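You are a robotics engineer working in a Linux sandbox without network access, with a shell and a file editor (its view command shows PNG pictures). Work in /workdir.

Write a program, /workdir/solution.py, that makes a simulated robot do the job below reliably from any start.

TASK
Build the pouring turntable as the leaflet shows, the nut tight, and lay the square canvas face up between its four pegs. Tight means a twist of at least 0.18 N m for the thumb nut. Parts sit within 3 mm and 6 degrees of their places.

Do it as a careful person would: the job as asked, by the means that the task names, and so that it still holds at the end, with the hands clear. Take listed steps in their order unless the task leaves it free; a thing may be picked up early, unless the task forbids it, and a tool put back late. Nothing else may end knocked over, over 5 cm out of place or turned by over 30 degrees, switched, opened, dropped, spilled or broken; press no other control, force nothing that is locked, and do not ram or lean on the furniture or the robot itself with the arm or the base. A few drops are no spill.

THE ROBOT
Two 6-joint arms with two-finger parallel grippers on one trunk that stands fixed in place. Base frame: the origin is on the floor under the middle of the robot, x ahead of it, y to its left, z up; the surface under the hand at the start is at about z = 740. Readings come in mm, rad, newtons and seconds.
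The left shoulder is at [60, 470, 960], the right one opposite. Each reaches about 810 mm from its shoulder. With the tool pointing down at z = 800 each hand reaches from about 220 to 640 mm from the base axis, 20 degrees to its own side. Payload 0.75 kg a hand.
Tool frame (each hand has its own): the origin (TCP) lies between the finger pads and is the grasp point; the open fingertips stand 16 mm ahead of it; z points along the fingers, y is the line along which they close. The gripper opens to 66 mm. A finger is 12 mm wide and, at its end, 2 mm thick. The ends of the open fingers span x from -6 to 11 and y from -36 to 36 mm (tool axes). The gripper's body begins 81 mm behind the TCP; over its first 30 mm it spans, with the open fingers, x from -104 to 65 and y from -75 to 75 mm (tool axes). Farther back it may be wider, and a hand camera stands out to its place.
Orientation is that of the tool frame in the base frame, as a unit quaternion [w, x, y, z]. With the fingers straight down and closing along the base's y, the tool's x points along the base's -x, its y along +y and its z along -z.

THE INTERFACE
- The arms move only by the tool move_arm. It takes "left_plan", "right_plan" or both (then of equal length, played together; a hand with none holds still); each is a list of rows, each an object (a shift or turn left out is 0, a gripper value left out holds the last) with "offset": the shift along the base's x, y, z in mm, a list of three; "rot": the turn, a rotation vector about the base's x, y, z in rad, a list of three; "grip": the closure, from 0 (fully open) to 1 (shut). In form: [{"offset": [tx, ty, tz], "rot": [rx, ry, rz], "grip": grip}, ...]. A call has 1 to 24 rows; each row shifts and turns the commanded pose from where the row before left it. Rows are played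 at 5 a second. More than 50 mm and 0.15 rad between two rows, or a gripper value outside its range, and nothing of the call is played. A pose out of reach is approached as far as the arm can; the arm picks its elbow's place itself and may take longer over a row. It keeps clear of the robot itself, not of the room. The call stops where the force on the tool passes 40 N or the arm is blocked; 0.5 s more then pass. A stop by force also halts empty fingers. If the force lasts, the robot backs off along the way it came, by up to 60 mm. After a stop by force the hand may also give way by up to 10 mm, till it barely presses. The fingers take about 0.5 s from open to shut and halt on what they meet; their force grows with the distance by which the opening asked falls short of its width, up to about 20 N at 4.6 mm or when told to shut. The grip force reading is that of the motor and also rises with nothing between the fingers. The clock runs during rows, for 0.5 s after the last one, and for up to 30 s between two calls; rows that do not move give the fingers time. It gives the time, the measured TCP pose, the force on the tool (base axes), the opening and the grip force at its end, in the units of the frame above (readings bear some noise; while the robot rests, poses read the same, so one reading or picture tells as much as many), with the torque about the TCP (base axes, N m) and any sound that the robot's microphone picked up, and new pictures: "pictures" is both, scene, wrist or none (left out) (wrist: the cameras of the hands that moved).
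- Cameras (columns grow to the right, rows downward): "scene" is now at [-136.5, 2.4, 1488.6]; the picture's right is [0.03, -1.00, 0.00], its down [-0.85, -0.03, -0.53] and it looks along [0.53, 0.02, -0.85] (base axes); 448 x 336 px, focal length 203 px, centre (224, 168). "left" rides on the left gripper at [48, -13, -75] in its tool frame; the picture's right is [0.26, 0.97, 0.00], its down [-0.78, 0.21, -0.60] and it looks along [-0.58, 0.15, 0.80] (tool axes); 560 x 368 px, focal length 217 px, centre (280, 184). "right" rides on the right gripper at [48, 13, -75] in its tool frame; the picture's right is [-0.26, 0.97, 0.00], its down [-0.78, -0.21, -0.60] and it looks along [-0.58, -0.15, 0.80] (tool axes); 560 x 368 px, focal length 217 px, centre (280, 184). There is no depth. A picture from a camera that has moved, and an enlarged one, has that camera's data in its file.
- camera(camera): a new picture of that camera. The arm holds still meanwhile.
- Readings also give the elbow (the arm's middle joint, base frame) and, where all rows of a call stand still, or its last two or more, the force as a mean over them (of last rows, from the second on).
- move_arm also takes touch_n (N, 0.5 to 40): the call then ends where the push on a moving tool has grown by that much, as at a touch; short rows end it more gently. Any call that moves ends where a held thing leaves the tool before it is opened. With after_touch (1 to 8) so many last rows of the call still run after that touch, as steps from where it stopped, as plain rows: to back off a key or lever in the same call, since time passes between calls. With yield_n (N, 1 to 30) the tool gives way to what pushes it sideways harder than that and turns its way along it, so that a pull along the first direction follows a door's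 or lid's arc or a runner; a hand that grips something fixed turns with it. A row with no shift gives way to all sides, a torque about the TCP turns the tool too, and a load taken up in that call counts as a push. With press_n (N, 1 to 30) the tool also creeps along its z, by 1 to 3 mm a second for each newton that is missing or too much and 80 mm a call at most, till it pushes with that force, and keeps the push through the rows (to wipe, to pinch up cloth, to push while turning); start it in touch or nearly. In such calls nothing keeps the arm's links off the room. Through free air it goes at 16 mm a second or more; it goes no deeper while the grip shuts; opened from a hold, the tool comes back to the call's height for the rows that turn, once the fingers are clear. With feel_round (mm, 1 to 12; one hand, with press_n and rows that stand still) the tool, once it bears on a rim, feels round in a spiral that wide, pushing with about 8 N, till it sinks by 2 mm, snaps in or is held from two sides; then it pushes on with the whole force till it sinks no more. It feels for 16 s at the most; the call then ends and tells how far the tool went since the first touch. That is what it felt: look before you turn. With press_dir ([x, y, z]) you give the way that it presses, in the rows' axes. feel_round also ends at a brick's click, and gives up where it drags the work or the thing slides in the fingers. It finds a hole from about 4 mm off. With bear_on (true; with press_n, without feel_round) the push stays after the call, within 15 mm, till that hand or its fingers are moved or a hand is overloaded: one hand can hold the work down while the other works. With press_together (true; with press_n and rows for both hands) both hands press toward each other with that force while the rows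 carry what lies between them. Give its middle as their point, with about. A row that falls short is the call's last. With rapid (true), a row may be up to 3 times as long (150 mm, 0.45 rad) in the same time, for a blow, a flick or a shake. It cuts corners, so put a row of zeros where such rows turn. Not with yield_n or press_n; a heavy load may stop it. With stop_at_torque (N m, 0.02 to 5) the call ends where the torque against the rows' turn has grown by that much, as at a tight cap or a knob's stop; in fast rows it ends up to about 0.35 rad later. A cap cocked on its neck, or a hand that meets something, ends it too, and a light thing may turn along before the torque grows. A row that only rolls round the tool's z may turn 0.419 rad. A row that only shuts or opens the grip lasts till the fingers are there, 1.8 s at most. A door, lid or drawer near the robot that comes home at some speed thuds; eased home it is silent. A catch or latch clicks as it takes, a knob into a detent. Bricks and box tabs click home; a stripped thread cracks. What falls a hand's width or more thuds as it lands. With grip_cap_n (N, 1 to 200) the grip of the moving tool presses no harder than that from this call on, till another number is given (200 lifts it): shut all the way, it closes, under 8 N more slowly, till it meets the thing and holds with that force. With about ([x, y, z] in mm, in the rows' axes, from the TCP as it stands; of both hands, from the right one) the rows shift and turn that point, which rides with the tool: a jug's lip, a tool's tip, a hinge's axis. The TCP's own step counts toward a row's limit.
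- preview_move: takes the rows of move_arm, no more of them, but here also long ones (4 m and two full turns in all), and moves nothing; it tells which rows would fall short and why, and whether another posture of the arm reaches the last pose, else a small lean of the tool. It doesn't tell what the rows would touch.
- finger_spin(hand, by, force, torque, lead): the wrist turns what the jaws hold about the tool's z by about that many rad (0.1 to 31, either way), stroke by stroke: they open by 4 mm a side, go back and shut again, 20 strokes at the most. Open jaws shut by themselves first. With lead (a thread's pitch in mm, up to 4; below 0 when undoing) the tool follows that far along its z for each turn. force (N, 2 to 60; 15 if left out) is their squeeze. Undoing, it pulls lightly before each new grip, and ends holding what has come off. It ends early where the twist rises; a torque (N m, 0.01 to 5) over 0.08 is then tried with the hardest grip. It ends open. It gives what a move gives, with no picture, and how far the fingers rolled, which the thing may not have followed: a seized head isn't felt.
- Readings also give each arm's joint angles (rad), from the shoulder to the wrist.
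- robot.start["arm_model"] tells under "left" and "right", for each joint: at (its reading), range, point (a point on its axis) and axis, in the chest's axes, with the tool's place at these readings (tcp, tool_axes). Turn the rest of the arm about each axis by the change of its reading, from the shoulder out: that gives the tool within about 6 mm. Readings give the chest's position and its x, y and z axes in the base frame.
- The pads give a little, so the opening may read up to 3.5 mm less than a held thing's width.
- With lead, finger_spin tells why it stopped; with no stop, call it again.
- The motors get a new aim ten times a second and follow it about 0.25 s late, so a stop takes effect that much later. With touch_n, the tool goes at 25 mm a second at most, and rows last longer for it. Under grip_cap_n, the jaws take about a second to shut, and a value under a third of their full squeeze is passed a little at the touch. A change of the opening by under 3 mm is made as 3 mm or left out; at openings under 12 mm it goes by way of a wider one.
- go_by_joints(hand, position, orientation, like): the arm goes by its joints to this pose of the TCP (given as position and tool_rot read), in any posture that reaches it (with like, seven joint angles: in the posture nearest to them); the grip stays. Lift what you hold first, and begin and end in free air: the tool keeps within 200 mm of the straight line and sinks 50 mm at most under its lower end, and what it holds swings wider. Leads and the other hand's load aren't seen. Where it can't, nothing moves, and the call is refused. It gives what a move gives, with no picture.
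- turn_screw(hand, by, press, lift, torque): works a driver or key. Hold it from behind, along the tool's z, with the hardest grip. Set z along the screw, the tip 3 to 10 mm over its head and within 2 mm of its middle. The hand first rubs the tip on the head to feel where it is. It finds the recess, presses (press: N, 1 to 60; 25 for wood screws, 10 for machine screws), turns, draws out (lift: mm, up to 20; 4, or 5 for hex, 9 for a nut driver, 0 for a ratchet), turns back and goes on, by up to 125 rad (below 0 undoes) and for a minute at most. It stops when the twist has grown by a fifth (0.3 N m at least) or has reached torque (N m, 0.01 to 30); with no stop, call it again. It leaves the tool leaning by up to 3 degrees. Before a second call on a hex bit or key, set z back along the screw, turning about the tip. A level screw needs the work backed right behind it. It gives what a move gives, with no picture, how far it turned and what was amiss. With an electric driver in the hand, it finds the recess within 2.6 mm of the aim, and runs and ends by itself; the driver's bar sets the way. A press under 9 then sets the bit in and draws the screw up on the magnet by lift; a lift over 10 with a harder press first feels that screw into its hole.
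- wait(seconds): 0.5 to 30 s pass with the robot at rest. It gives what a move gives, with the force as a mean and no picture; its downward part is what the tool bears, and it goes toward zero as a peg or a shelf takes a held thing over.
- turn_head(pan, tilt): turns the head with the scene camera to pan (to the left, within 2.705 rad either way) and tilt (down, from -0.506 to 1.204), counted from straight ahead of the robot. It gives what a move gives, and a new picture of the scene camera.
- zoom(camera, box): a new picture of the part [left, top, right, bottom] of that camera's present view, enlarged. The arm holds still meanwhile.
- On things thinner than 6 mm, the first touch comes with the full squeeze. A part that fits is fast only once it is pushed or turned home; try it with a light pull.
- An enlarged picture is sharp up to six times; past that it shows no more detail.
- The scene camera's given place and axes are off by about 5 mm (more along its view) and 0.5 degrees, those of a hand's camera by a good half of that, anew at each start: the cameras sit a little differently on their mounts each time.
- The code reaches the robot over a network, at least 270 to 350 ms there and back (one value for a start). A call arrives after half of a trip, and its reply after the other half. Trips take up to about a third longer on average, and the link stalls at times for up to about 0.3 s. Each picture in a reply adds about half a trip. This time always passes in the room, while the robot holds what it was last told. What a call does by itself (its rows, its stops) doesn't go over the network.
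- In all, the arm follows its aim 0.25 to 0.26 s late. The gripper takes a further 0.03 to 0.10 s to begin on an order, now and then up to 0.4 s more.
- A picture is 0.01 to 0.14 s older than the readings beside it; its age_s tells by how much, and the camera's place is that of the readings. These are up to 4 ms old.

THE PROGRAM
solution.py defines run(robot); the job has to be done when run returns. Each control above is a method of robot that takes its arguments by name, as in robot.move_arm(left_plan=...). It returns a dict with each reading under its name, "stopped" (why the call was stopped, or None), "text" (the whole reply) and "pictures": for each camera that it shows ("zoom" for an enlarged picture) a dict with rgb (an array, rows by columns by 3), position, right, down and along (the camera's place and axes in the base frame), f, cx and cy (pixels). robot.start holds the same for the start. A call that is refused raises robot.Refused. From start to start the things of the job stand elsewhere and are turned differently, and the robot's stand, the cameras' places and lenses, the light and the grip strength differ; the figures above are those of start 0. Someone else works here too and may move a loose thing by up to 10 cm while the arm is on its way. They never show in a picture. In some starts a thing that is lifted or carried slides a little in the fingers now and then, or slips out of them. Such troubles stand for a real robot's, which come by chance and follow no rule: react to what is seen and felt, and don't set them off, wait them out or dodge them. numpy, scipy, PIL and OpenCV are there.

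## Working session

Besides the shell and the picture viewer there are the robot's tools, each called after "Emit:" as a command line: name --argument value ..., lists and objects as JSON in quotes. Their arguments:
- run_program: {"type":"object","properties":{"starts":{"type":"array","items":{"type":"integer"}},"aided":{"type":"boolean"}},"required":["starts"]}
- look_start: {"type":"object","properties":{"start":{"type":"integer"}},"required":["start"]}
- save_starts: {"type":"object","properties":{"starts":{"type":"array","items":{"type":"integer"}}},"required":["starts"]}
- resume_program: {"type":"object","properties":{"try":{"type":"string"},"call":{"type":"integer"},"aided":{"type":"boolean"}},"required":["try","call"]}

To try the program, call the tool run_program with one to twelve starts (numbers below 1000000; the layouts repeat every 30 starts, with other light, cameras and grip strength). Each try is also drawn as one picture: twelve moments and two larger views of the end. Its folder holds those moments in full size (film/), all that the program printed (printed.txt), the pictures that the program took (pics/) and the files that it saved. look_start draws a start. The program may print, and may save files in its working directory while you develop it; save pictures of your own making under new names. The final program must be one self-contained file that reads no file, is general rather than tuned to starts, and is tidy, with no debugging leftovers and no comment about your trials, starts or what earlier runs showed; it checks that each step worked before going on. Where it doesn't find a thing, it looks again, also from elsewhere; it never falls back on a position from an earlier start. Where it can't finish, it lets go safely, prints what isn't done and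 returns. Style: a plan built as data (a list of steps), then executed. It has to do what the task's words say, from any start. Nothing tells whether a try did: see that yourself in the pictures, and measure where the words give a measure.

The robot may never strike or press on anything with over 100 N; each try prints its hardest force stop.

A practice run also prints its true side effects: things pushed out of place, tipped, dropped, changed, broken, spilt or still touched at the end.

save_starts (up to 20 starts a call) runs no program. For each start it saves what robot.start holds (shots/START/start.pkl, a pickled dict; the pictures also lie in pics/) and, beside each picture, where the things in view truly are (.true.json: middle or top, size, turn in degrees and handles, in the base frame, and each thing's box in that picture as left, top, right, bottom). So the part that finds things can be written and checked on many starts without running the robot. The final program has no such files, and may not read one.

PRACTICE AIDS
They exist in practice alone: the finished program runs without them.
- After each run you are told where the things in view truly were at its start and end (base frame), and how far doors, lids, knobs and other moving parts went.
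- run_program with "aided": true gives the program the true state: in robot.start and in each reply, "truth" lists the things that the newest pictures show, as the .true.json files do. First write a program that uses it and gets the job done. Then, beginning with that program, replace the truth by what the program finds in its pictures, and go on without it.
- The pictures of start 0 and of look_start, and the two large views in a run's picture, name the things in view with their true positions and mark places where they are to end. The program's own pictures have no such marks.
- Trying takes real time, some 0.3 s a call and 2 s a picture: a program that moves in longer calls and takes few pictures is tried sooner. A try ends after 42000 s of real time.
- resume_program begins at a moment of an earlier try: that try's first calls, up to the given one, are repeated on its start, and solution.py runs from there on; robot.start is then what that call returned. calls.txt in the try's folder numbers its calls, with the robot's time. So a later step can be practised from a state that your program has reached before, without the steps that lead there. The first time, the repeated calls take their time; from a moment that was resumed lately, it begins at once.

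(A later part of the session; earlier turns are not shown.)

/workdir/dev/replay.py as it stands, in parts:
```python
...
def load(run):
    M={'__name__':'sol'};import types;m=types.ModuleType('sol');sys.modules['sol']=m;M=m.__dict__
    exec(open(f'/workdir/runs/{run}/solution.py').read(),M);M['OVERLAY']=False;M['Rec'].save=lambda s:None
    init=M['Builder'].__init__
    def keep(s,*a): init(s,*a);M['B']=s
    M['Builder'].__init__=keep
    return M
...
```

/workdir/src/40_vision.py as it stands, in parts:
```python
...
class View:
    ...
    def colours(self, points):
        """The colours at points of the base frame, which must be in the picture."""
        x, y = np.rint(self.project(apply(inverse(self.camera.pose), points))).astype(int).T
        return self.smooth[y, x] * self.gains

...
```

```bash
cd /workdir && cat > /tmp/c.py <<'EOF'
from PIL import Image
import numpy as np,glob
for f,pts in (('567_right',[(278,250),(272,255),(284,245),(278,230)]),('563_right',[(287,78),(275,90)]),('578_right',[(12,178)])):
    fs=glob.glob(f'/workdir/runs/055_start44/pics/*')
    g=[x for x in fs if x.endswith('.png')]
    g=sorted((x for x in g if '/000_' not in x),key=lambda f:int(f.split('/')[-1].split('_')[0]))
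    im=np.array(Image.open(g[{'567_right':96,'563_right':94,'578_right':102}[f]]).convert('RGB')).astype(float)
    tab=np.median(im[10:110,60:500].reshape(-1,3),0);gain=np.array([140,95,65])/tab
    for x,y in pts:
        c=im[y-1:y+2,x-1:x+2].mean((0,1))*gain;r,gg,b=np.log(np.maximum(c,2));red,warm,light=r-gg,gg-b,np.log(c.mean()/100)
        print(f,tab,c.round(),'red %.2f warm %.2f light %.2f bright %.2f'%(red,warm,light,light-2.5*(red-.35)))
EOF
python3 /tmp/c.py
```

```text
567_right [150. 112.  71.] [149. 103.   9.] red 0.37 warm 2.39 light -0.14 bright -0.19
567_right [150. 112.  71.] [135.  87.   7.] red 0.43 warm 2.59 light -0.27 bright -0.49
567_right [150. 112.  71.] [154. 109.  13.] red 0.35 warm 2.11 light -0.09 bright -0.08
567_right [150. 112.  71.] [108.  65.   5.] red 0.50 warm 2.53 light -0.52 bright -0.90
563_right [161. 121.  75.] [176. 130.  30.] red 0.30 warm 1.46 light 0.11 bright 0.23
563_right [161. 121.  75.] [124.  79.   7.] red 0.45 warm 2.45 light -0.35 bright -0.60
578_right [165. 126.  83.] [160. 110.   5.] red 0.37 warm 3.05 light -0.08 bright -0.14
```

```bash
cd /workdir && python3 - <<'EOF'
import pickle,numpy as np
d=pickle.load(open('dev/colours.pkl','rb'))
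print(type(d), list(d)[:20] if isinstance(d,dict) else len(d))
for k in d:
    if any(s in str(k) for s in ('nut','peg','brass','yellow')):
        try:
            c=np.vstack(d[k]).reshape(-1,3);r,g,b=np.log(np.maximum(c,2)).T
            print(k,len(c),np.percentile(g-b,[5,25,50,75,95,99]).round(2))
        except Exception as e: print(k,e)
EOF
```

```text
<class 'list'> 579
(4, 'scene', 'peg block', array([[135.20805 ,  97.08388 ,  51.07346 ],
       [163.2028  , 122.18106 ,  68.21633 ],
       [157.72986 , 117.0925  ,  64.06431 ],
       [145.80571 , 104.32352 ,  53.36287 ],
       [137.72076 ,  95.39106 ,  47.466885],
       [129.09111 ,  83.61632 ,  38.25284 ],
       [127.48681 ,  81.728165,  35.559746],
       [130.76825 ,  85.19147 ,  39.19302 ],
       [140.55974 , 101.219795,  52.782738],
       [156.75496 , 116.35121 ,  62.597427],
       [150.94589 , 108.86139 ,  57.73752 ],
       [133.80461 ,  90.92311 ,  44.450996],
       [112.34313 ,  70.836494,  31.610744],
       [113.62961 ,  71.834366,  31.05446 ],
       [120.43766 ,  78.56665 ,  36.015617],
       [128.6326  ,  91.36414 ,  46.39751 ]], dtype=float32), array([97.4167  , 63.24526 , 40.824005], dtype=float32)) list indices must be integers or slices, not tuple
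(4, 'scene', 'peg', array([[179.33057  , 133.84143  ,  12.62723  ],
       [173.8672   , 127.86929  ,  10.4929285],
       [171.77632  , 125.64678  ,  12.3515625],
       [180.06676  , 134.39935  ,  10.707117 ],
       [175.57123  , 129.64656  ,  13.721575 ],
       [167.3387   , 120.62535  ,  11.9671335],
       [167.83826  , 120.444984 ,  10.779372 ],
       [166.87315  , 119.947464 ,   7.820081 ],
       [177.51819  , 131.58672  ,  14.630058 ],
       [174.25914  , 128.4314   ,  12.998641 ],
       [174.27391  , 128.07967  ,  10.139564 ],
       [156.56384  , 111.760475 ,  19.349676 ],
       [174.32967  , 128.00298  ,  12.38313  ],
       [168.69705  , 123.24349  ,  15.809728 ],
       [170.44319  , 123.77738  ,   9.997372 ],
       [159.08696  , 113.25979  ,  10.062644 ],
       [136.57787  ,  92.65703  ,   7.2180986],
       [132.75937  ,  89.192726 ,   7.715589 ],
       [163.15196  , 117.44802  ,  16.014849 ],
       [149.01024  , 103.19061  ,   9.56944  ],
       [137.89206  ,  93.995384 ,  12.071897 ]], dtype=float32), array([97.4167  , 63.24276 , 40.823627], dtype=float32)) list indices must be integers or slices, not tuple
(4, 'scene', 'peg', array([[176.05136  , 130.44112  ,  10.265066 ],
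       [173.92642  , 128.80243  ,   9.000606 ],
       [180.21918  , 134.67009  ,  17.481646 ],
       [171.08817  , 124.01297  ,   9.400155 ],
       [170.60307  , 123.536964 ,  14.490309 ],
       [161.94116  , 114.671814 ,  12.573711 ],
       [164.67447  , 117.336555 ,   9.814792 ],
       [168.12297  , 121.08082  ,   8.368316 ],
       [167.67041  , 121.5102   ,  12.437932 ],
       [161.22108  , 114.33727  ,   9.897437 ],
       [172.45012  , 127.798584 ,  21.129677 ],
       [169.36646  , 123.52025  ,  10.266141 ],
       [150.60272  , 104.82097  ,  14.657986 ],
       [166.31154  , 120.08002  ,  10.108168 ],
       [153.9768   , 108.50588  ,  12.679611 ],
       [161.04498  , 114.82441  ,   8.781544 ],
       [149.68358  , 104.650475 ,  13.081454 ],
       [118.67669  ,  75.141624 ,   2.6524098],
       [155.77684  , 110.09757  ,  11.003957 ],
       [135.69043  ,  91.71651  ,   3.530121 ],
       [134.2432   ,  90.38536  ,   8.147682 ]], dtype=float32), array([97.31689 , 63.223694, 40.78244 ], dtype=float32)) list indices must be integers or slices, not tuple
(4, 'scene', 'peg', array([[171.82848  , 125.38408  ,  11.049852 ],
       [167.27217  , 121.376045 ,   8.115467 ],
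       [168.16661  , 120.90649  ,  12.715978 ],
       [172.39325  , 125.44818  ,  10.129927 ],
       [162.52548  , 115.20963  ,   8.696059 ],
       [154.48471  , 106.98724  ,   8.1249075],
       [159.92552  , 112.89377  ,  10.406066 ],
       [166.53944  , 119.12071  ,   9.049895 ],
       [172.0634   , 126.37703  ,  11.800945 ],
       [170.99857  , 124.68622  ,  12.79611  ],
       [169.56778  , 123.7314   ,  18.565228 ],
       [174.09209  , 126.76556  ,  10.702744 ],
       [158.02594  , 112.96754  ,  18.559128 ],
       [170.1036   , 123.92411  ,  12.226444 ],
       [166.23187  , 119.30998  ,   8.948139 ],
       [165.7044   , 119.16369  ,   8.28755  ],
       [154.77435  , 108.84092  ,   9.2718935],
       [130.8784   ,  87.09995  ,  10.255452 ],
       [160.00533  , 114.13486  ,  12.348209 ],
       [152.0963   , 105.39932  ,   7.2411876],
       [146.68417  , 100.94643  ,  10.15642  ]], dtype=float32), array([97.21707 , 62.968464, 40.73236 ], dtype=float32)) list indices must be integers or slices, not tuple
(4, 'scene', 'nut', array([[90.22934  , 55.382263 , 11.130601 ],
       [89.7324   , 54.40546  ,  9.350006 ],
       [91.224495 , 56.14838  , 10.894355 ],
       [88.23405  , 53.409096 ,  8.325713 ],
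       [88.73186  , 54.17349  ,  9.141041 ],
       [90.00174  , 55.7704   , 11.157055 ],
       [89.655174 , 55.376015 , 10.028789 ],
       [89.74163  , 54.64018  ,  9.219673 ],
       [87.18695  , 52.008503 ,  7.7393265],
       [88.752106 , 55.933098 , 13.001876 ],
       [90.009605 , 55.546997 , 10.432553 ],
       [91.493225 , 57.112373 , 12.059316 ],
       [88.44604  , 53.424156 ,  8.411691 ],
       [89.57741  , 55.559578 , 13.116132 ],
       [89.7982   , 55.315464 , 11.836451 ],
       [91.84016  , 56.21371  , 11.677441 ],
       [88.81379  , 53.7088   ,  7.835542 ],
       [89.77259  , 55.42359  , 10.185635 ],
       [89.48213  , 56.420006 , 12.118906 ],
       [92.23496  , 56.47391  , 12.254762 ],
       [89.09335  , 53.661213 ,  8.290577 ],
       [90.69414  , 55.535442 , 10.146557 ],
       [92.035675 , 56.549934 , 11.027184 ],
       [90.57121  , 55.299072 , 10.3477955],
       [91.01675  , 55.59561  , 10.606727 ],
       [90.07767  , 54.16757  ,  8.931108 ],
       [90.997086 , 55.179337 ,  9.005744 ],
       [90.88657  , 55.5392   , 10.148676 ]], dtype=float32), array([97.31689 , 63.028996, 40.736805], dtype=float32)) list indices must be integers or slices, not tuple
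(4, 'scene', 'peg block', array([[145.74097 , 106.66841 ,  60.08114 ],
       [163.01437 , 122.23388 ,  68.0667  ],
       [156.85915 , 116.75357 ,  63.185284],
       [149.63284 , 108.618675,  56.628345],
       [132.71063 ,  90.1588  ,  43.705635],
       [121.759285,  78.64953 ,  35.50137 ],
       [120.257545,  76.76239 ,  33.468216],
       [128.78127 ,  84.94542 ,  38.909298],
       [128.26561 ,  90.80426 ,  43.667492],
       [155.48851 , 114.52374 ,  61.455578],
       [150.76651 , 108.43538 ,  57.085155],
       [136.85176 ,  93.25287 ,  46.188515],
       [113.172455,  71.17226 ,  30.578445],
       [113.46283 ,  70.73304 ,  30.929056],
       [119.31412 ,  77.25216 ,  34.84815 ],
       [121.83819 ,  84.93012 ,  39.94885 ]], dtype=float32), array([97.56877 , 62.65583 , 40.432632], dtype=float32)) list indices must be integers or slices, not tuple
(4, 'scene', 'peg', array([[177.48233  , 131.88774  ,  11.850696 ],
       [177.50198  , 131.59996  ,  10.666653 ],
       [175.3856   , 129.41464  ,  11.66492  ],
       [175.44008  , 129.10359  ,  11.1911955],
       [173.95113  , 127.947205 ,  11.687503 ],
       [172.89366  , 125.36788  ,  12.540912 ],
       [170.00885  , 123.596634 ,  10.649987 ],
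       [172.39497  , 126.8157   ,  10.203076 ],
       [170.9649   , 124.34567  ,  10.512862 ],
       [169.30347  , 122.37148  ,  11.188947 ],
       [166.11267  , 118.69389  ,   7.552416 ],
       [162.53732  , 115.23092  ,  13.82595  ],
       [167.16652  , 119.69304  ,   9.923157 ],
       [162.66562  , 116.05939  ,  11.331921 ],
       [166.05592  , 118.59846  ,   7.8465037],
       [160.10387  , 113.65945  ,   9.891721 ],
       [125.96557  ,  83.526184 ,   5.8668737],
       [128.54256  ,  84.207466 ,   3.6425145],
       [167.39728  , 121.92075  ,  19.998285 ],
       [138.9107   ,  94.40784  ,   6.822014 ],
       [133.51639  ,  90.533646 ,  10.315522 ]], dtype=float32), array([97.64444 , 62.72406 , 40.432632], dtype=float32)) list indices must be integers or slices, not tuple
(4, 'scene', 'peg', array([[173.46355  , 127.618416 ,  10.280842 ],
       [169.46175  , 123.201996 ,   8.578472 ],
       [173.4147   , 127.28894  ,  13.433784 ],
       [171.16159  , 124.97376  ,  10.44884  ],
       [163.66844  , 116.44834  ,  10.667403 ],
       [156.22928  , 109.00016  ,  11.272745 ],
       [163.94475  , 117.22411  ,   8.667237 ],
       [167.51614  , 120.46607  ,   8.77994  ],
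       [172.4478   , 126.651634 ,  10.352466 ],
       [163.13477  , 117.229    ,  12.650446 ],
       [169.90976  , 124.598145 ,  14.922076 ],
       [172.176    , 126.511215 ,   8.638297 ],
       [168.28355  , 121.920586 ,  13.970141 ],
       [174.18924  , 127.837036 ,   9.983222 ],
       [173.15836  , 127.343544 ,  15.429574 ],
       [170.20642  , 122.99294  ,   8.876804 ],
       [152.50223  , 106.92269  ,  12.8652115],
       [128.8835   ,  84.35783  ,   7.355506 ],
       [161.75838  , 114.95622  ,  11.051585 ],
       [140.52986  ,  95.81356  ,   4.997249 ],
       [137.98875  ,  93.837555 ,   8.435357 ]], dtype=float32), array([97.64444 , 62.72406 , 40.432632], dtype=float32)) list indices must be integers or slices, not tuple
(4, 'scene', 'peg', array([[175.21626  , 129.39708  ,  12.760729 ],
       [170.04147  , 123.43904  ,   8.647749 ],
       [172.28679  , 126.44495  ,  13.798626 ],
       [170.03952  , 123.31968  ,   8.55677  ],
       [167.40968  , 121.150085 ,  10.787259 ],
       [156.48203  , 109.53391  ,   9.656595 ],
       [160.10417  , 113.37904  ,  12.493129 ],
       [160.1357   , 113.462326 ,   7.585717 ],
       [165.8479   , 118.66568  ,   9.588715 ],
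       [164.36057  , 117.20505  ,   9.000553 ],
       [162.88252  , 116.428    ,  10.478803 ],
       [160.61607  , 113.79333  ,   6.806137 ],
       [157.8795   , 112.02947  ,  13.598075 ],
       [159.98488  , 113.38399  ,   7.802606 ],
       [156.10352  , 110.392914 ,  10.636722 ],
       [159.0055   , 112.38487  ,   9.1332   ],
       [144.0705   ,  99.65105  ,   6.352623 ],
       [118.013504 ,  75.65122  ,   7.1423283],
       [152.59937  , 107.270905 ,  13.95691  ],
       [140.23402  ,  95.20768  ,   7.2256913],
       [137.1612   ,  92.30131  ,   7.5934086]], dtype=float32), array([97.56877 , 62.694283, 40.432632], dtype=float32)) list indices must be integers or slices, not tuple
(4, 'scene', 'nut', array([[90.813255 , 55.756657 , 11.206214 ],
       [90.541046 , 55.242344 ,  9.611294 ],
       [90.18395  , 54.59581  , 10.261969 ],
       [90.70858  , 55.220745 , 10.013068 ],
       [91.20869  , 57.11377  , 12.1324415],
       [92.1754   , 57.846573 , 12.841307 ],
       [91.00293  , 55.346535 ,  9.870914 ],
       [90.31337  , 55.656677 ,  9.197257 ],
       [89.69619  , 54.413498 ,  8.491559 ],
       [90.4978   , 56.354713 , 11.864103 ],
       [89.99417  , 56.267403 , 11.259083 ],
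       [89.66222  , 55.224827 , 11.181162 ],
       [90.29247  , 54.325348 ,  9.157046 ],
       [90.20427  , 56.11856  , 14.985439 ],
       [91.72198  , 58.28307  , 14.96199  ],
       [91.23532  , 55.923874 , 10.916156 ],
       [89.82975  , 53.82319  ,  8.296308 ],
       [90.33354  , 55.523296 ,  9.853348 ],
       [92.107185 , 58.853382 , 15.2631445],
       [92.771416 , 56.620605 , 12.762755 ],
       [89.733505 , 54.73248  ,  9.111783 ],
       [90.059135 , 54.669758 ,  8.971007 ],
       [91.16185  , 57.039227 , 10.806934 ],
       [92.04936  , 57.24667  , 10.901653 ],
       [92.32632  , 56.43523  , 10.513253 ],
       [89.27132  , 54.15369  ,  8.7504015],
       [90.21859  , 55.06307  ,  8.247143 ],
       [92.867355 , 56.870327 , 10.248797 ]], dtype=float32), array([97.56877 , 62.694283, 40.432632], dtype=float32)) list indices must be integers or slices, not tuple
(4, 'scene', 'peg block', array([[133.82545 ,  95.73991 ,  49.74193 ],
       [159.84277 , 119.405334,  66.2419  ],
       [155.0599  , 114.61374 ,  61.430977],
       [146.99873 , 104.84497 ,  54.14635 ],
       [139.78355 ,  97.23065 ,  48.69274 ],
       [126.55055 ,  82.41944 ,  37.354385],
       [123.96661 ,  79.517395,  34.687374],
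       [129.44273 ,  84.72592 ,  38.870884],
       [130.52747 ,  92.631874,  46.19128 ],
       [157.39943 , 116.21102 ,  63.086063],
       [150.00574 , 108.24883 ,  57.294548],
       [134.33188 ,  91.451256,  45.501366],
       [117.22776 ,  73.9649  ,  31.756577],
       [117.83921 ,  74.92345 ,  32.05957 ],
       [122.620026,  79.32539 ,  35.190964],
       [128.78786 ,  91.009384,  44.704254],
       [158.01755 , 117.75678 ,  66.54968 ],
       [150.58171 , 108.46815 ,  58.476593],
       [133.21957 ,  90.29651 ,  44.511932],
       [114.54572 ,  72.58961 ,  31.915924],
       [115.56707 ,  74.098274,  33.498993],
       [126.814514,  84.131584,  39.761726],
       [129.66347 ,  86.84446 ,  40.885544],
       [156.5433  , 115.31876 ,  63.156837],
       [148.17418 , 104.55052 ,  53.083454],
       [133.71762 ,  94.212234,  50.5553  ],
       [ 51.551876,  26.368681,  11.332892],
       [138.60147 ,  96.52319 ,  49.61477 ],
       [145.5547  , 101.98638 ,  51.81291 ],
       [149.03836 , 107.02833 ,  56.54159 ]], dtype=float32), array([90.966255, 58.043217, 37.213287], dtype=float32)) list indices must be integers or slices, not tuple
(4, 'scene', 'peg', array([[180.62279  , 134.82771  ,  13.911757 ],
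       [175.22037  , 129.91579  ,  11.508732 ],
       [171.11638  , 124.826225 ,  11.980914 ],
       [174.85252  , 128.90804  ,  10.469987 ],
       [168.47113  , 121.68869  ,  11.545551 ],
       [163.94324  , 117.40799  ,  11.255752 ],
       [165.77643  , 118.03489  ,  10.037696 ],
       [166.24371  , 118.494316 ,   7.119979 ],
       [175.5856   , 129.29489  ,  14.346211 ],
       [171.70749  , 125.50635  ,  14.042827 ],
       [172.47806  , 125.691925 ,  10.282755 ],
       [155.35431  , 110.11156  ,  17.214645 ],
       [171.66205  , 125.39303  ,  12.5702715],
       [166.69409  , 120.85739  ,  16.46863  ],
       [169.31505  , 123.25602  ,  11.188711 ],
       [146.98079  , 102.63501  ,   5.851596 ],
       [137.5646   ,  94.249214 ,   8.552137 ],
       [138.90471  ,  94.420715 ,   7.0084095],
       [160.91882  , 114.83562  ,  15.299964 ],
       [151.44989  , 105.45571  ,  11.349057 ],
       [143.17462  ,  98.567696 ,  14.1174   ]], dtype=float32), array([90.966255, 58.043217, 37.213287], dtype=float32)) list indices must be integers or slices, not tuple
(4, 'scene', 'peg', array([[169.23012  , 122.85684  ,   9.477816 ],
       [174.47473  , 128.94533  ,  12.244943 ],
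       [175.6793   , 130.57758  ,  15.70571  ],
       [165.25673  , 118.51261  ,   9.754002 ],
       [158.03665  , 112.301926 ,  11.922151 ],
       [152.78342  , 107.25098  ,  13.381488 ],
       [169.58885  , 123.162865 ,   9.773695 ],
       [174.00894  , 126.88851  ,   9.484134 ],
       [170.46733  , 123.332146 ,  14.433093 ],
       [163.19225  , 115.8502   ,  12.2914095],
       [173.56422  , 129.38762  ,  20.874247 ],
       [175.24084  , 128.71477  ,  12.190824 ],
       [155.84125  , 111.831505 ,  18.932243 ],
       [169.23341  , 122.594795 ,   9.5023575],
       [160.05035  , 113.930016 ,  15.144222 ],
       [164.2504   , 117.78652  ,   8.780098 ],
       [143.45784  ,  99.007286 ,   9.204271 ],
       [123.205154 ,  80.738754 ,   8.086265 ],
< truncated lines 285-5311 >
...5,  23.934568],
       [150.55643 , 104.56798 ,  23.738308],
       [151.0746  , 105.12539 ,  24.714897],
       [153.10458 , 105.847824,  26.022547],
       [151.83392 , 105.404106,  24.535076],
       [151.2069  , 105.863304,  27.656034],
       [149.2488  , 104.70707 ,  28.322788],
       [149.8618  , 104.3515  ,  24.927185],
       [151.9956  , 105.35499 ,  26.054443],
       [150.47069 , 105.289116,  26.693996],
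       [134.80208 ,  94.842255,  29.660929],
       [156.01324 , 111.46623 ,  38.282265],
       [153.08994 , 108.171486,  29.186565],
       [146.92346 , 104.88465 ,  31.485403],
       [145.2487  , 102.450516,  31.287746],
       [149.09708 , 103.22077 ,  28.602808],
       [151.39627 , 104.959274,  29.210691],
       [154.18335 , 109.92786 ,  31.77608 ],
       [149.91766 , 103.924736,  27.849483],
       [149.85464 , 104.267105,  28.274107],
       [151.7421  , 106.511406,  27.070826],
       [148.10559 , 105.31941 ,  29.431124],
       [148.68457 , 104.84934 ,  28.272577],
       [151.23596 , 105.30556 ,  24.871069],
       [147.87376 , 101.2819  ,  21.272778],
       [151.18872 , 104.97711 ,  28.073982],
       [152.0864  , 106.01389 ,  26.72664 ],
       [146.27843 ,  99.95662 ,  22.328524]], dtype=float32), array([142.95988, 102.41607,  69.7615 ], dtype=float32)) list indices must be integers or slices, not tuple
(18, 'right', 'peg block', array([[126.728615,  86.5527  ,  35.494537],
       [222.73694 , 189.10054 , 129.7134  ],
       [213.36273 , 179.0877  , 117.05646 ],
       [201.33817 , 162.32025 ,  84.95546 ],
       [185.53568 , 143.57268 ,  64.54911 ],
       [190.95712 , 148.94003 ,  66.39221 ],
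       [198.53845 , 156.31763 ,  79.16331 ],
       [210.28168 , 173.62291 , 112.5005  ],
       [226.79059 , 191.6052  , 131.9197  ],
       [218.35762 , 183.80475 , 120.58446 ],
       [199.9985  , 161.03758 ,  96.8357  ],
       [183.76799 , 139.42123 ,  72.14774 ],
       [182.44337 , 138.52876 ,  71.7353  ],
       [186.21828 , 143.49928 ,  76.02585 ],
       [206.5602  , 170.46202 , 103.69006 ],
       [227.16951 , 193.31241 , 135.78764 ],
       [218.21942 , 182.79523 , 121.05965 ],
       [208.14072 , 169.82355 , 102.51783 ],
       [192.40341 , 150.08113 ,  80.55549 ],
       [193.5486  , 150.53069 ,  80.642105],
       [199.98796 , 158.98956 ,  89.20455 ],
       [199.6783  , 160.66055 ,  91.41375 ],
       [223.01395 , 188.14842 , 127.15275 ],
       [215.75874 , 177.20724 , 111.93516 ],
       [200.76765 , 162.02098 ,  98.979485],
       [121.11046 ,  90.25734 ,  47.745556],
       [212.25017 , 173.45206 , 108.74337 ],
       [212.76129 , 175.94548 , 110.775375],
       [211.92128 , 175.729   , 112.0431  ]], dtype=float32), array([161.5087  , 120.24889 ,  82.454445], dtype=float32)) list indices must be integers or slices, not tuple
(18, 'right', 'peg', array([[213.41653 , 172.53503 ,  50.30987 ],
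       [158.73962 , 115.64759 ,  23.472033],
       [214.76224 , 174.57233 ,  47.30998 ],
       [178.51036 , 136.06238 ,  23.130354],
       [202.2314  , 161.87723 ,  32.94805 ],
       [179.65514 , 137.33537 ,  23.015144],
       [192.24579 , 150.47755 ,  26.796484],
       [191.90656 , 149.80283 ,  31.90145 ],
       [186.65985 , 145.11359 ,  30.169022]], dtype=float32), array([161.5087 , 120.02728,  82.48059], dtype=float32)) list indices must be integers or slices, not tuple
(18, 'right', 'peg', array([[236.97742 , 195.56853 ,  50.555706],
       [239.00192 , 197.52396 ,  42.76351 ],
       [226.22105 , 183.37122 ,  32.65749 ],
       [243.40233 , 203.62228 ,  58.924843],
       [241.48195 , 199.554   ,  44.483135],
       [215.87752 , 174.98032 ,  46.750404],
       [245.28607 , 205.64003 ,  49.238274],
       [231.81696 , 188.50433 ,  46.436108],
       [151.00793 , 106.94356 ,  13.872651],
       [216.45432 , 175.42105 ,  38.747982],
       [245.1176  , 204.8147  ,  56.408028],
       [240.4911  , 199.77246 ,  46.897835],
       [171.57219 , 129.73157 ,  16.659847],
       [204.932   , 164.06746 ,  36.306507],
       [236.53683 , 195.7732  ,  42.95209 ],
       [234.80786 , 193.54144 ,  45.520157],
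       [197.05917 , 154.47673 ,  35.9393  ],
       [174.2942  , 132.56645 ,  16.546175],
       [184.89035 , 144.03545 ,  23.798836],
       [231.43031 , 191.2692  ,  43.179752],
       [220.0004  , 180.21129 ,  38.74128 ],
       [198.74406 , 158.86458 ,  34.299694]], dtype=float32), array([161.5087 , 120.02728,  82.48059], dtype=float32)) list indices must be integers or slices, not tuple
(18, 'right', 'peg', array([[242.57466 , 201.32738 ,  42.128048],
       [246.3489  , 208.53963 ,  38.8381  ],
       [242.32692 , 201.05661 ,  43.3935  ],
       [241.85275 , 199.41965 ,  35.365532],
       [245.47435 , 204.14026 ,  47.949722],
       [242.98259 , 199.66685 ,  41.30324 ],
       [213.80823 , 173.35419 ,  29.265234],
       [244.08284 , 203.32729 ,  45.519814],
       [236.52988 , 193.91391 ,  45.208523],
       [221.00609 , 180.11317 ,  36.689857],
       [242.46288 , 202.76433 ,  46.856358],
       [227.98451 , 186.81764 ,  47.063507],
       [168.13342 , 126.82004 ,  18.186007],
       [207.98561 , 167.54643 ,  27.66213 ],
       [235.07808 , 194.74074 ,  38.419388],
       [211.45715 , 170.21927 ,  43.021828],
       [189.28947 , 148.63705 ,  32.278336],
       [173.12642 , 131.30766 ,  24.385963],
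       [196.12434 , 154.85968 ,  23.58827 ],
       [225.12976 , 184.0625  ,  34.800785],
       [219.17024 , 178.25035 ,  34.86652 ],
       [200.58601 , 160.3147  ,  26.663836]], dtype=float32), array([161.5087 , 120.02728,  82.48059], dtype=float32)) list indices must be integers or slices, not tuple
(18, 'right', 'peg', array([[184.5657   , 141.01915  ,  16.097923 ],
       [179.50426  , 135.14467  ,  13.832992 ],
       [182.04585  , 138.60432  ,  19.72712  ],
       [181.73997  , 137.42648  ,  14.045126 ],
       [171.64146  , 126.82192  ,   8.973966 ],
       [174.90065  , 129.60071  ,   9.59572  ],
       [179.519    , 135.33714  ,   8.85202  ],
       [188.16685  , 144.44792  ,  14.238894 ],
       [183.12257  , 138.46376  ,  13.373168 ],
       [174.46616  , 128.96082  ,  11.077288 ],
       [183.36858  , 139.72682  ,  13.74879  ],
       [169.2807   , 123.06394  ,  10.862341 ],
       [184.22844  , 140.1537   ,  14.313882 ],
       [177.59145  , 133.1636   ,  18.405798 ],
       [144.51045  , 101.41559  ,  10.037088 ],
       [178.16429  , 133.02945  ,  12.405644 ],
       [173.25945  , 129.03703  ,  18.726473 ],
       [151.21065  , 106.69964  ,  11.776825 ],
       [135.62012  ,  92.55247  ,   4.0471835],
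       [133.55429  ,  91.77894  ,   4.667528 ],
       [169.14111  , 124.72002  ,  13.298902 ],
       [162.62889  , 118.26599  ,  12.71273  ],
       [152.46275  , 109.00689  ,  13.519688 ]], dtype=float32), array([161.33398, 120.28864,  82.48059], dtype=float32)) list indices must be integers or slices, not tuple
(18, 'right', 'peg block', array([[206.94566 , 175.19778 , 123.17646 ],
       [195.26631 , 162.47629 , 104.85405 ],
       [186.69669 , 149.79886 ,  88.999405],
       [204.64726 , 172.59091 , 116.932304],
       [199.50403 , 165.2606  , 106.061966],
       [190.32352 , 155.27118 ,  95.62398 ],
       [ 45.106853,  27.167269,   9.886354],
       [189.34398 , 153.4973  ,  95.02271 ],
       [194.22722 , 159.66272 ,  99.91866 ]], dtype=float32), array([134.9815 ,  95.22585,  62.78517], dtype=float32)) list indices must be integers or slices, not tuple
(18, 'right', 'peg', array([[169.81935  , 130.59839  ,  14.229058 ],
       [163.09172  , 123.33941  ,  11.312679 ],
       [167.21855  , 127.35055  ,  19.14156  ],
       [165.2228   , 125.24546  ,  10.365473 ],
       [156.81865  , 115.39541  ,   7.20051  ],
       [157.18819  , 116.58628  ,   6.39088  ],
       [174.79544  , 134.64508  ,  12.282735 ],
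       [174.8401   , 134.92223  ,  11.112499 ],
       [166.40395  , 126.01661  ,  11.376854 ],
       [162.73372  , 120.091064 ,  10.694499 ],
       [168.7285   , 128.31526  ,  13.799715 ],
       [155.70879  , 113.65594  ,  11.138235 ],
       [174.04404  , 133.7946   ,  19.12245  ],
       [160.4065   , 118.90393  ,  13.923165 ],
       [128.1578   ,  90.54426  ,  14.920955 ],
       [161.51053  , 120.7148   ,   9.395854 ],
       [152.95775  , 111.661575 ,  12.857483 ],
       [138.49898  ,  97.96461  ,  11.40335  ],
       [129.64745  ,  90.25548  ,   5.4091344],
       [129.17143  ,  90.37964  ,   6.96543  ],
       [157.10449  , 116.530464 ,   9.856431 ],
       [148.5085   , 107.71404  ,   8.332963 ],
       [146.5774   , 105.572525 ,  13.704007 ]], dtype=float32), array([134.9815 ,  95.22585,  62.78517], dtype=float32)) list indices must be integers or slices, not tuple
(18, 'right', 'peg block', array([[171.0236  , 139.13354 ,  81.36516 ],
       [184.44589 , 152.42262 ,  92.65905 ],
       [180.93477 , 147.27103 ,  88.04482 ],
       [170.67412 , 134.93794 ,  75.1768  ],
       [158.89198 , 120.16195 ,  61.9087  ],
       [147.38531 , 104.22618 ,  48.120564],
       [144.63005 , 100.94982 ,  44.963055],
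       [148.41197 , 105.28042 ,  48.85726 ],
       [159.94585 , 124.13748 ,  64.37915 ],
       [169.99289 , 135.98769 ,  76.74596 ],
       [160.52779 , 123.88378 ,  66.13831 ],
       [141.03633 , 101.24733 ,  49.1717  ],
       [114.9011  ,  76.999054,  33.464848],
       [112.52075 ,  74.11532 ,  32.28787 ],
       [117.88369 ,  78.741394,  35.18901 ],
       [140.49474 , 104.701126,  45.947353],
       [107.63636 ,  69.50202 ,  17.824064],
       [157.17267 , 123.875275,  71.90039 ],
       [149.02373 , 111.816826,  61.173885],
       [139.14194 ,  98.94288 ,  43.470894],
       [125.56925 ,  85.30924 ,  29.409792],
       [130.38179 ,  91.78785 ,  28.547634],
       [129.76181 ,  91.58747 ,  36.793705],
       [132.97897 ,  94.82455 ,  45.021748],
       [157.84364 , 122.973015,  68.83804 ],
       [148.66064 , 110.656   ,  57.896767],
       [127.04104 ,  91.82512 ,  49.98894 ],
       [101.20121 ,  70.181335,  35.23229 ],
       [137.19836 , 101.008224,  55.360027],
       [152.02519 , 114.2605  ,  62.54156 ],
       [154.19016 , 117.85532 ,  64.78169 ]], dtype=float32), array([125.65793,  87.826  ,  59.46051], dtype=float32)) list indices must be integers or slices, not tuple
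(18, 'right', 'peg', array([[215.13792 , 175.94217 ,  28.657162],
       [209.69469 , 170.72021 ,  23.692413],
       [206.54906 , 167.68446 ,  23.239048],
       [209.56831 , 171.14441 ,  28.454126],
       [198.86287 , 161.88953 ,  23.113243],
       [193.02658 , 154.64452 ,  20.72193 ],
       [197.10246 , 158.33093 ,  19.279675],
       [197.06653 , 159.09004 ,  17.42406 ],
       [210.04265 , 172.08258 ,  27.906092],
       [201.13847 , 162.48332 ,  25.630026],
       [185.98961 , 147.84685 ,  11.201286],
       [195.16463 , 156.51147 ,  18.66662 ],
       [203.7747  , 165.48138 ,  23.456102],
       [189.95256 , 150.47565 ,  22.350346],
       [193.29341 , 155.07932 ,  13.431661],
       [195.6223  , 157.70125 ,  20.757805],
       [188.17392 , 149.99963 ,  21.333849],
       [188.63708 , 149.8952  ,  15.260455],
       [189.12317 , 150.96252 ,  15.720202],
       [183.40872 , 145.05197 ,  12.449683],
       [159.48358 , 120.04055 ,   9.214335],
       [184.74548 , 147.11388 ,  16.65108 ],
       [170.09343 , 130.55423 ,   9.850142],
       [168.46071 , 129.27008 ,  14.990164]], dtype=float32), array([125.26129 ,  87.472015,  59.07669 ], dtype=float32)) list indices must be integers or slices, not tuple
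(18, 'right', 'peg', array([[192.94815  , 153.28111  ,  20.496948 ],
       [188.0996   , 148.6067   ,  15.671954 ],
       [183.9299   , 144.64552  ,  14.6325245],
       [188.46341  , 149.38495  ,  14.904005 ],
       [187.37491  , 147.41716  ,  15.327392 ],
       [182.49657  , 142.63188  ,  15.0421715],
       [175.96553  , 136.76135  ,  12.718531 ],
       [166.19678  , 126.69758  ,  10.257907 ],
       [189.10684  , 151.08827  ,  16.482038 ],
       [186.29704  , 148.17131  ,  15.529643 ],
       [156.79079  , 114.86032  ,   6.8489413],
       [161.8401   , 120.174164 ,  12.762137 ],
       [186.03181  , 148.17957  ,  13.566772 ],
       [183.25993  , 143.43153  ,  14.477214 ],
       [161.7241   , 120.55756  ,   6.62705  ],
       [161.0237   , 120.5421   ,  12.029929 ],
       [183.45908  , 145.22449  ,  15.897885 ],
       [179.88785  , 139.08049  ,  12.740356 ],
       [162.02142  , 121.2703   ,  10.603574 ],
       [176.08319  , 136.66837  ,  11.107685 ],
       [177.63615  , 139.2309   ,  11.452772 ],
       [164.74701  , 125.529594 ,  12.904371 ]], dtype=float32), array([124.812775,  87.22305 ,  59.07669 ], dtype=float32)) list indices must be integers or slices, not tuple
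(18, 'right', 'peg', array([[162.74545  , 121.49381  ,  11.3761425],
       [157.3485   , 116.06921  ,  10.842133 ],
       [161.07738  , 119.73836  ,  13.638672 ],
       [164.90202  , 124.26539  ,   9.929838 ],
       [159.74455  , 118.15174  ,   8.566142 ],
       [153.63873  , 111.04828  ,   6.641151 ],
       [154.13576  , 112.074165 ,   9.847268 ],
       [158.11426  , 117.94699  ,  10.65655  ],
       [165.92503  , 125.94912  ,  10.951752 ],
       [166.93388  , 126.44619  ,  11.902937 ],
       [155.01653  , 114.66608  ,  11.621933 ],
       [155.79408  , 116.92914  ,  18.5033   ],
       [161.5253   , 120.76984  ,  10.727319 ],
       [160.173    , 117.30197  ,  11.066103 ],
       [151.35072  , 110.38004  ,   8.570899 ],
       [155.31119  , 115.221695 ,  15.227744 ],
       [159.85303  , 119.692184 ,  11.641746 ],
       [157.68861  , 116.630394 ,  10.502168 ],
       [154.73463  , 115.19679  ,  16.674847 ],
       [158.53545  , 118.960815 ,  11.172394 ],
       [159.38484  , 120.57583  ,  17.580114 ]], dtype=float32), array([124.812775,  87.22305 ,  59.07669 ], dtype=float32)) list indices must be integers or slices, not tuple
(18, 'right', 'peg', array([[171.96005 , 133.08922 ,  19.605844],
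       [174.6268  , 136.06947 ,  21.700945],
       [172.8887  , 134.80447 ,  23.615904],
       [164.88489 , 123.85549 ,  12.401375],
       [164.99834 , 124.61814 ,  14.418102],
       [154.94318 , 115.6115  ,  14.710101],
       [171.13828 , 132.81885 ,  20.26469 ],
       [176.81558 , 139.80893 ,  28.472775],
       [169.72885 , 130.05034 ,  16.996925],
       [157.8841  , 116.621376,   6.551604],
       [177.1279  , 139.83742 ,  26.753199],
       [167.92741 , 131.21722 ,  36.573414],
       [172.37453 , 133.00493 ,  15.707947],
       [164.5632  , 123.65097 ,  10.722692],
       [166.39215 , 128.42136 ,  39.80391 ],
       [172.13095 , 133.9571  ,  18.716908],
       [172.10796 , 132.60297 ,  14.782226],
       [152.46175 , 114.14881 ,  31.753532],
       [171.58797 , 133.305   ,  20.930328],
       [162.61156 , 122.37014 ,  12.37748 ],
       [167.04413 , 128.72557 ,  29.599916],
       [162.88454 , 125.0221  ,  28.460936]], dtype=float32), array([124.812775,  87.22305 ,  59.07669 ], dtype=float32)) list indices must be integers or slices, not tuple
```

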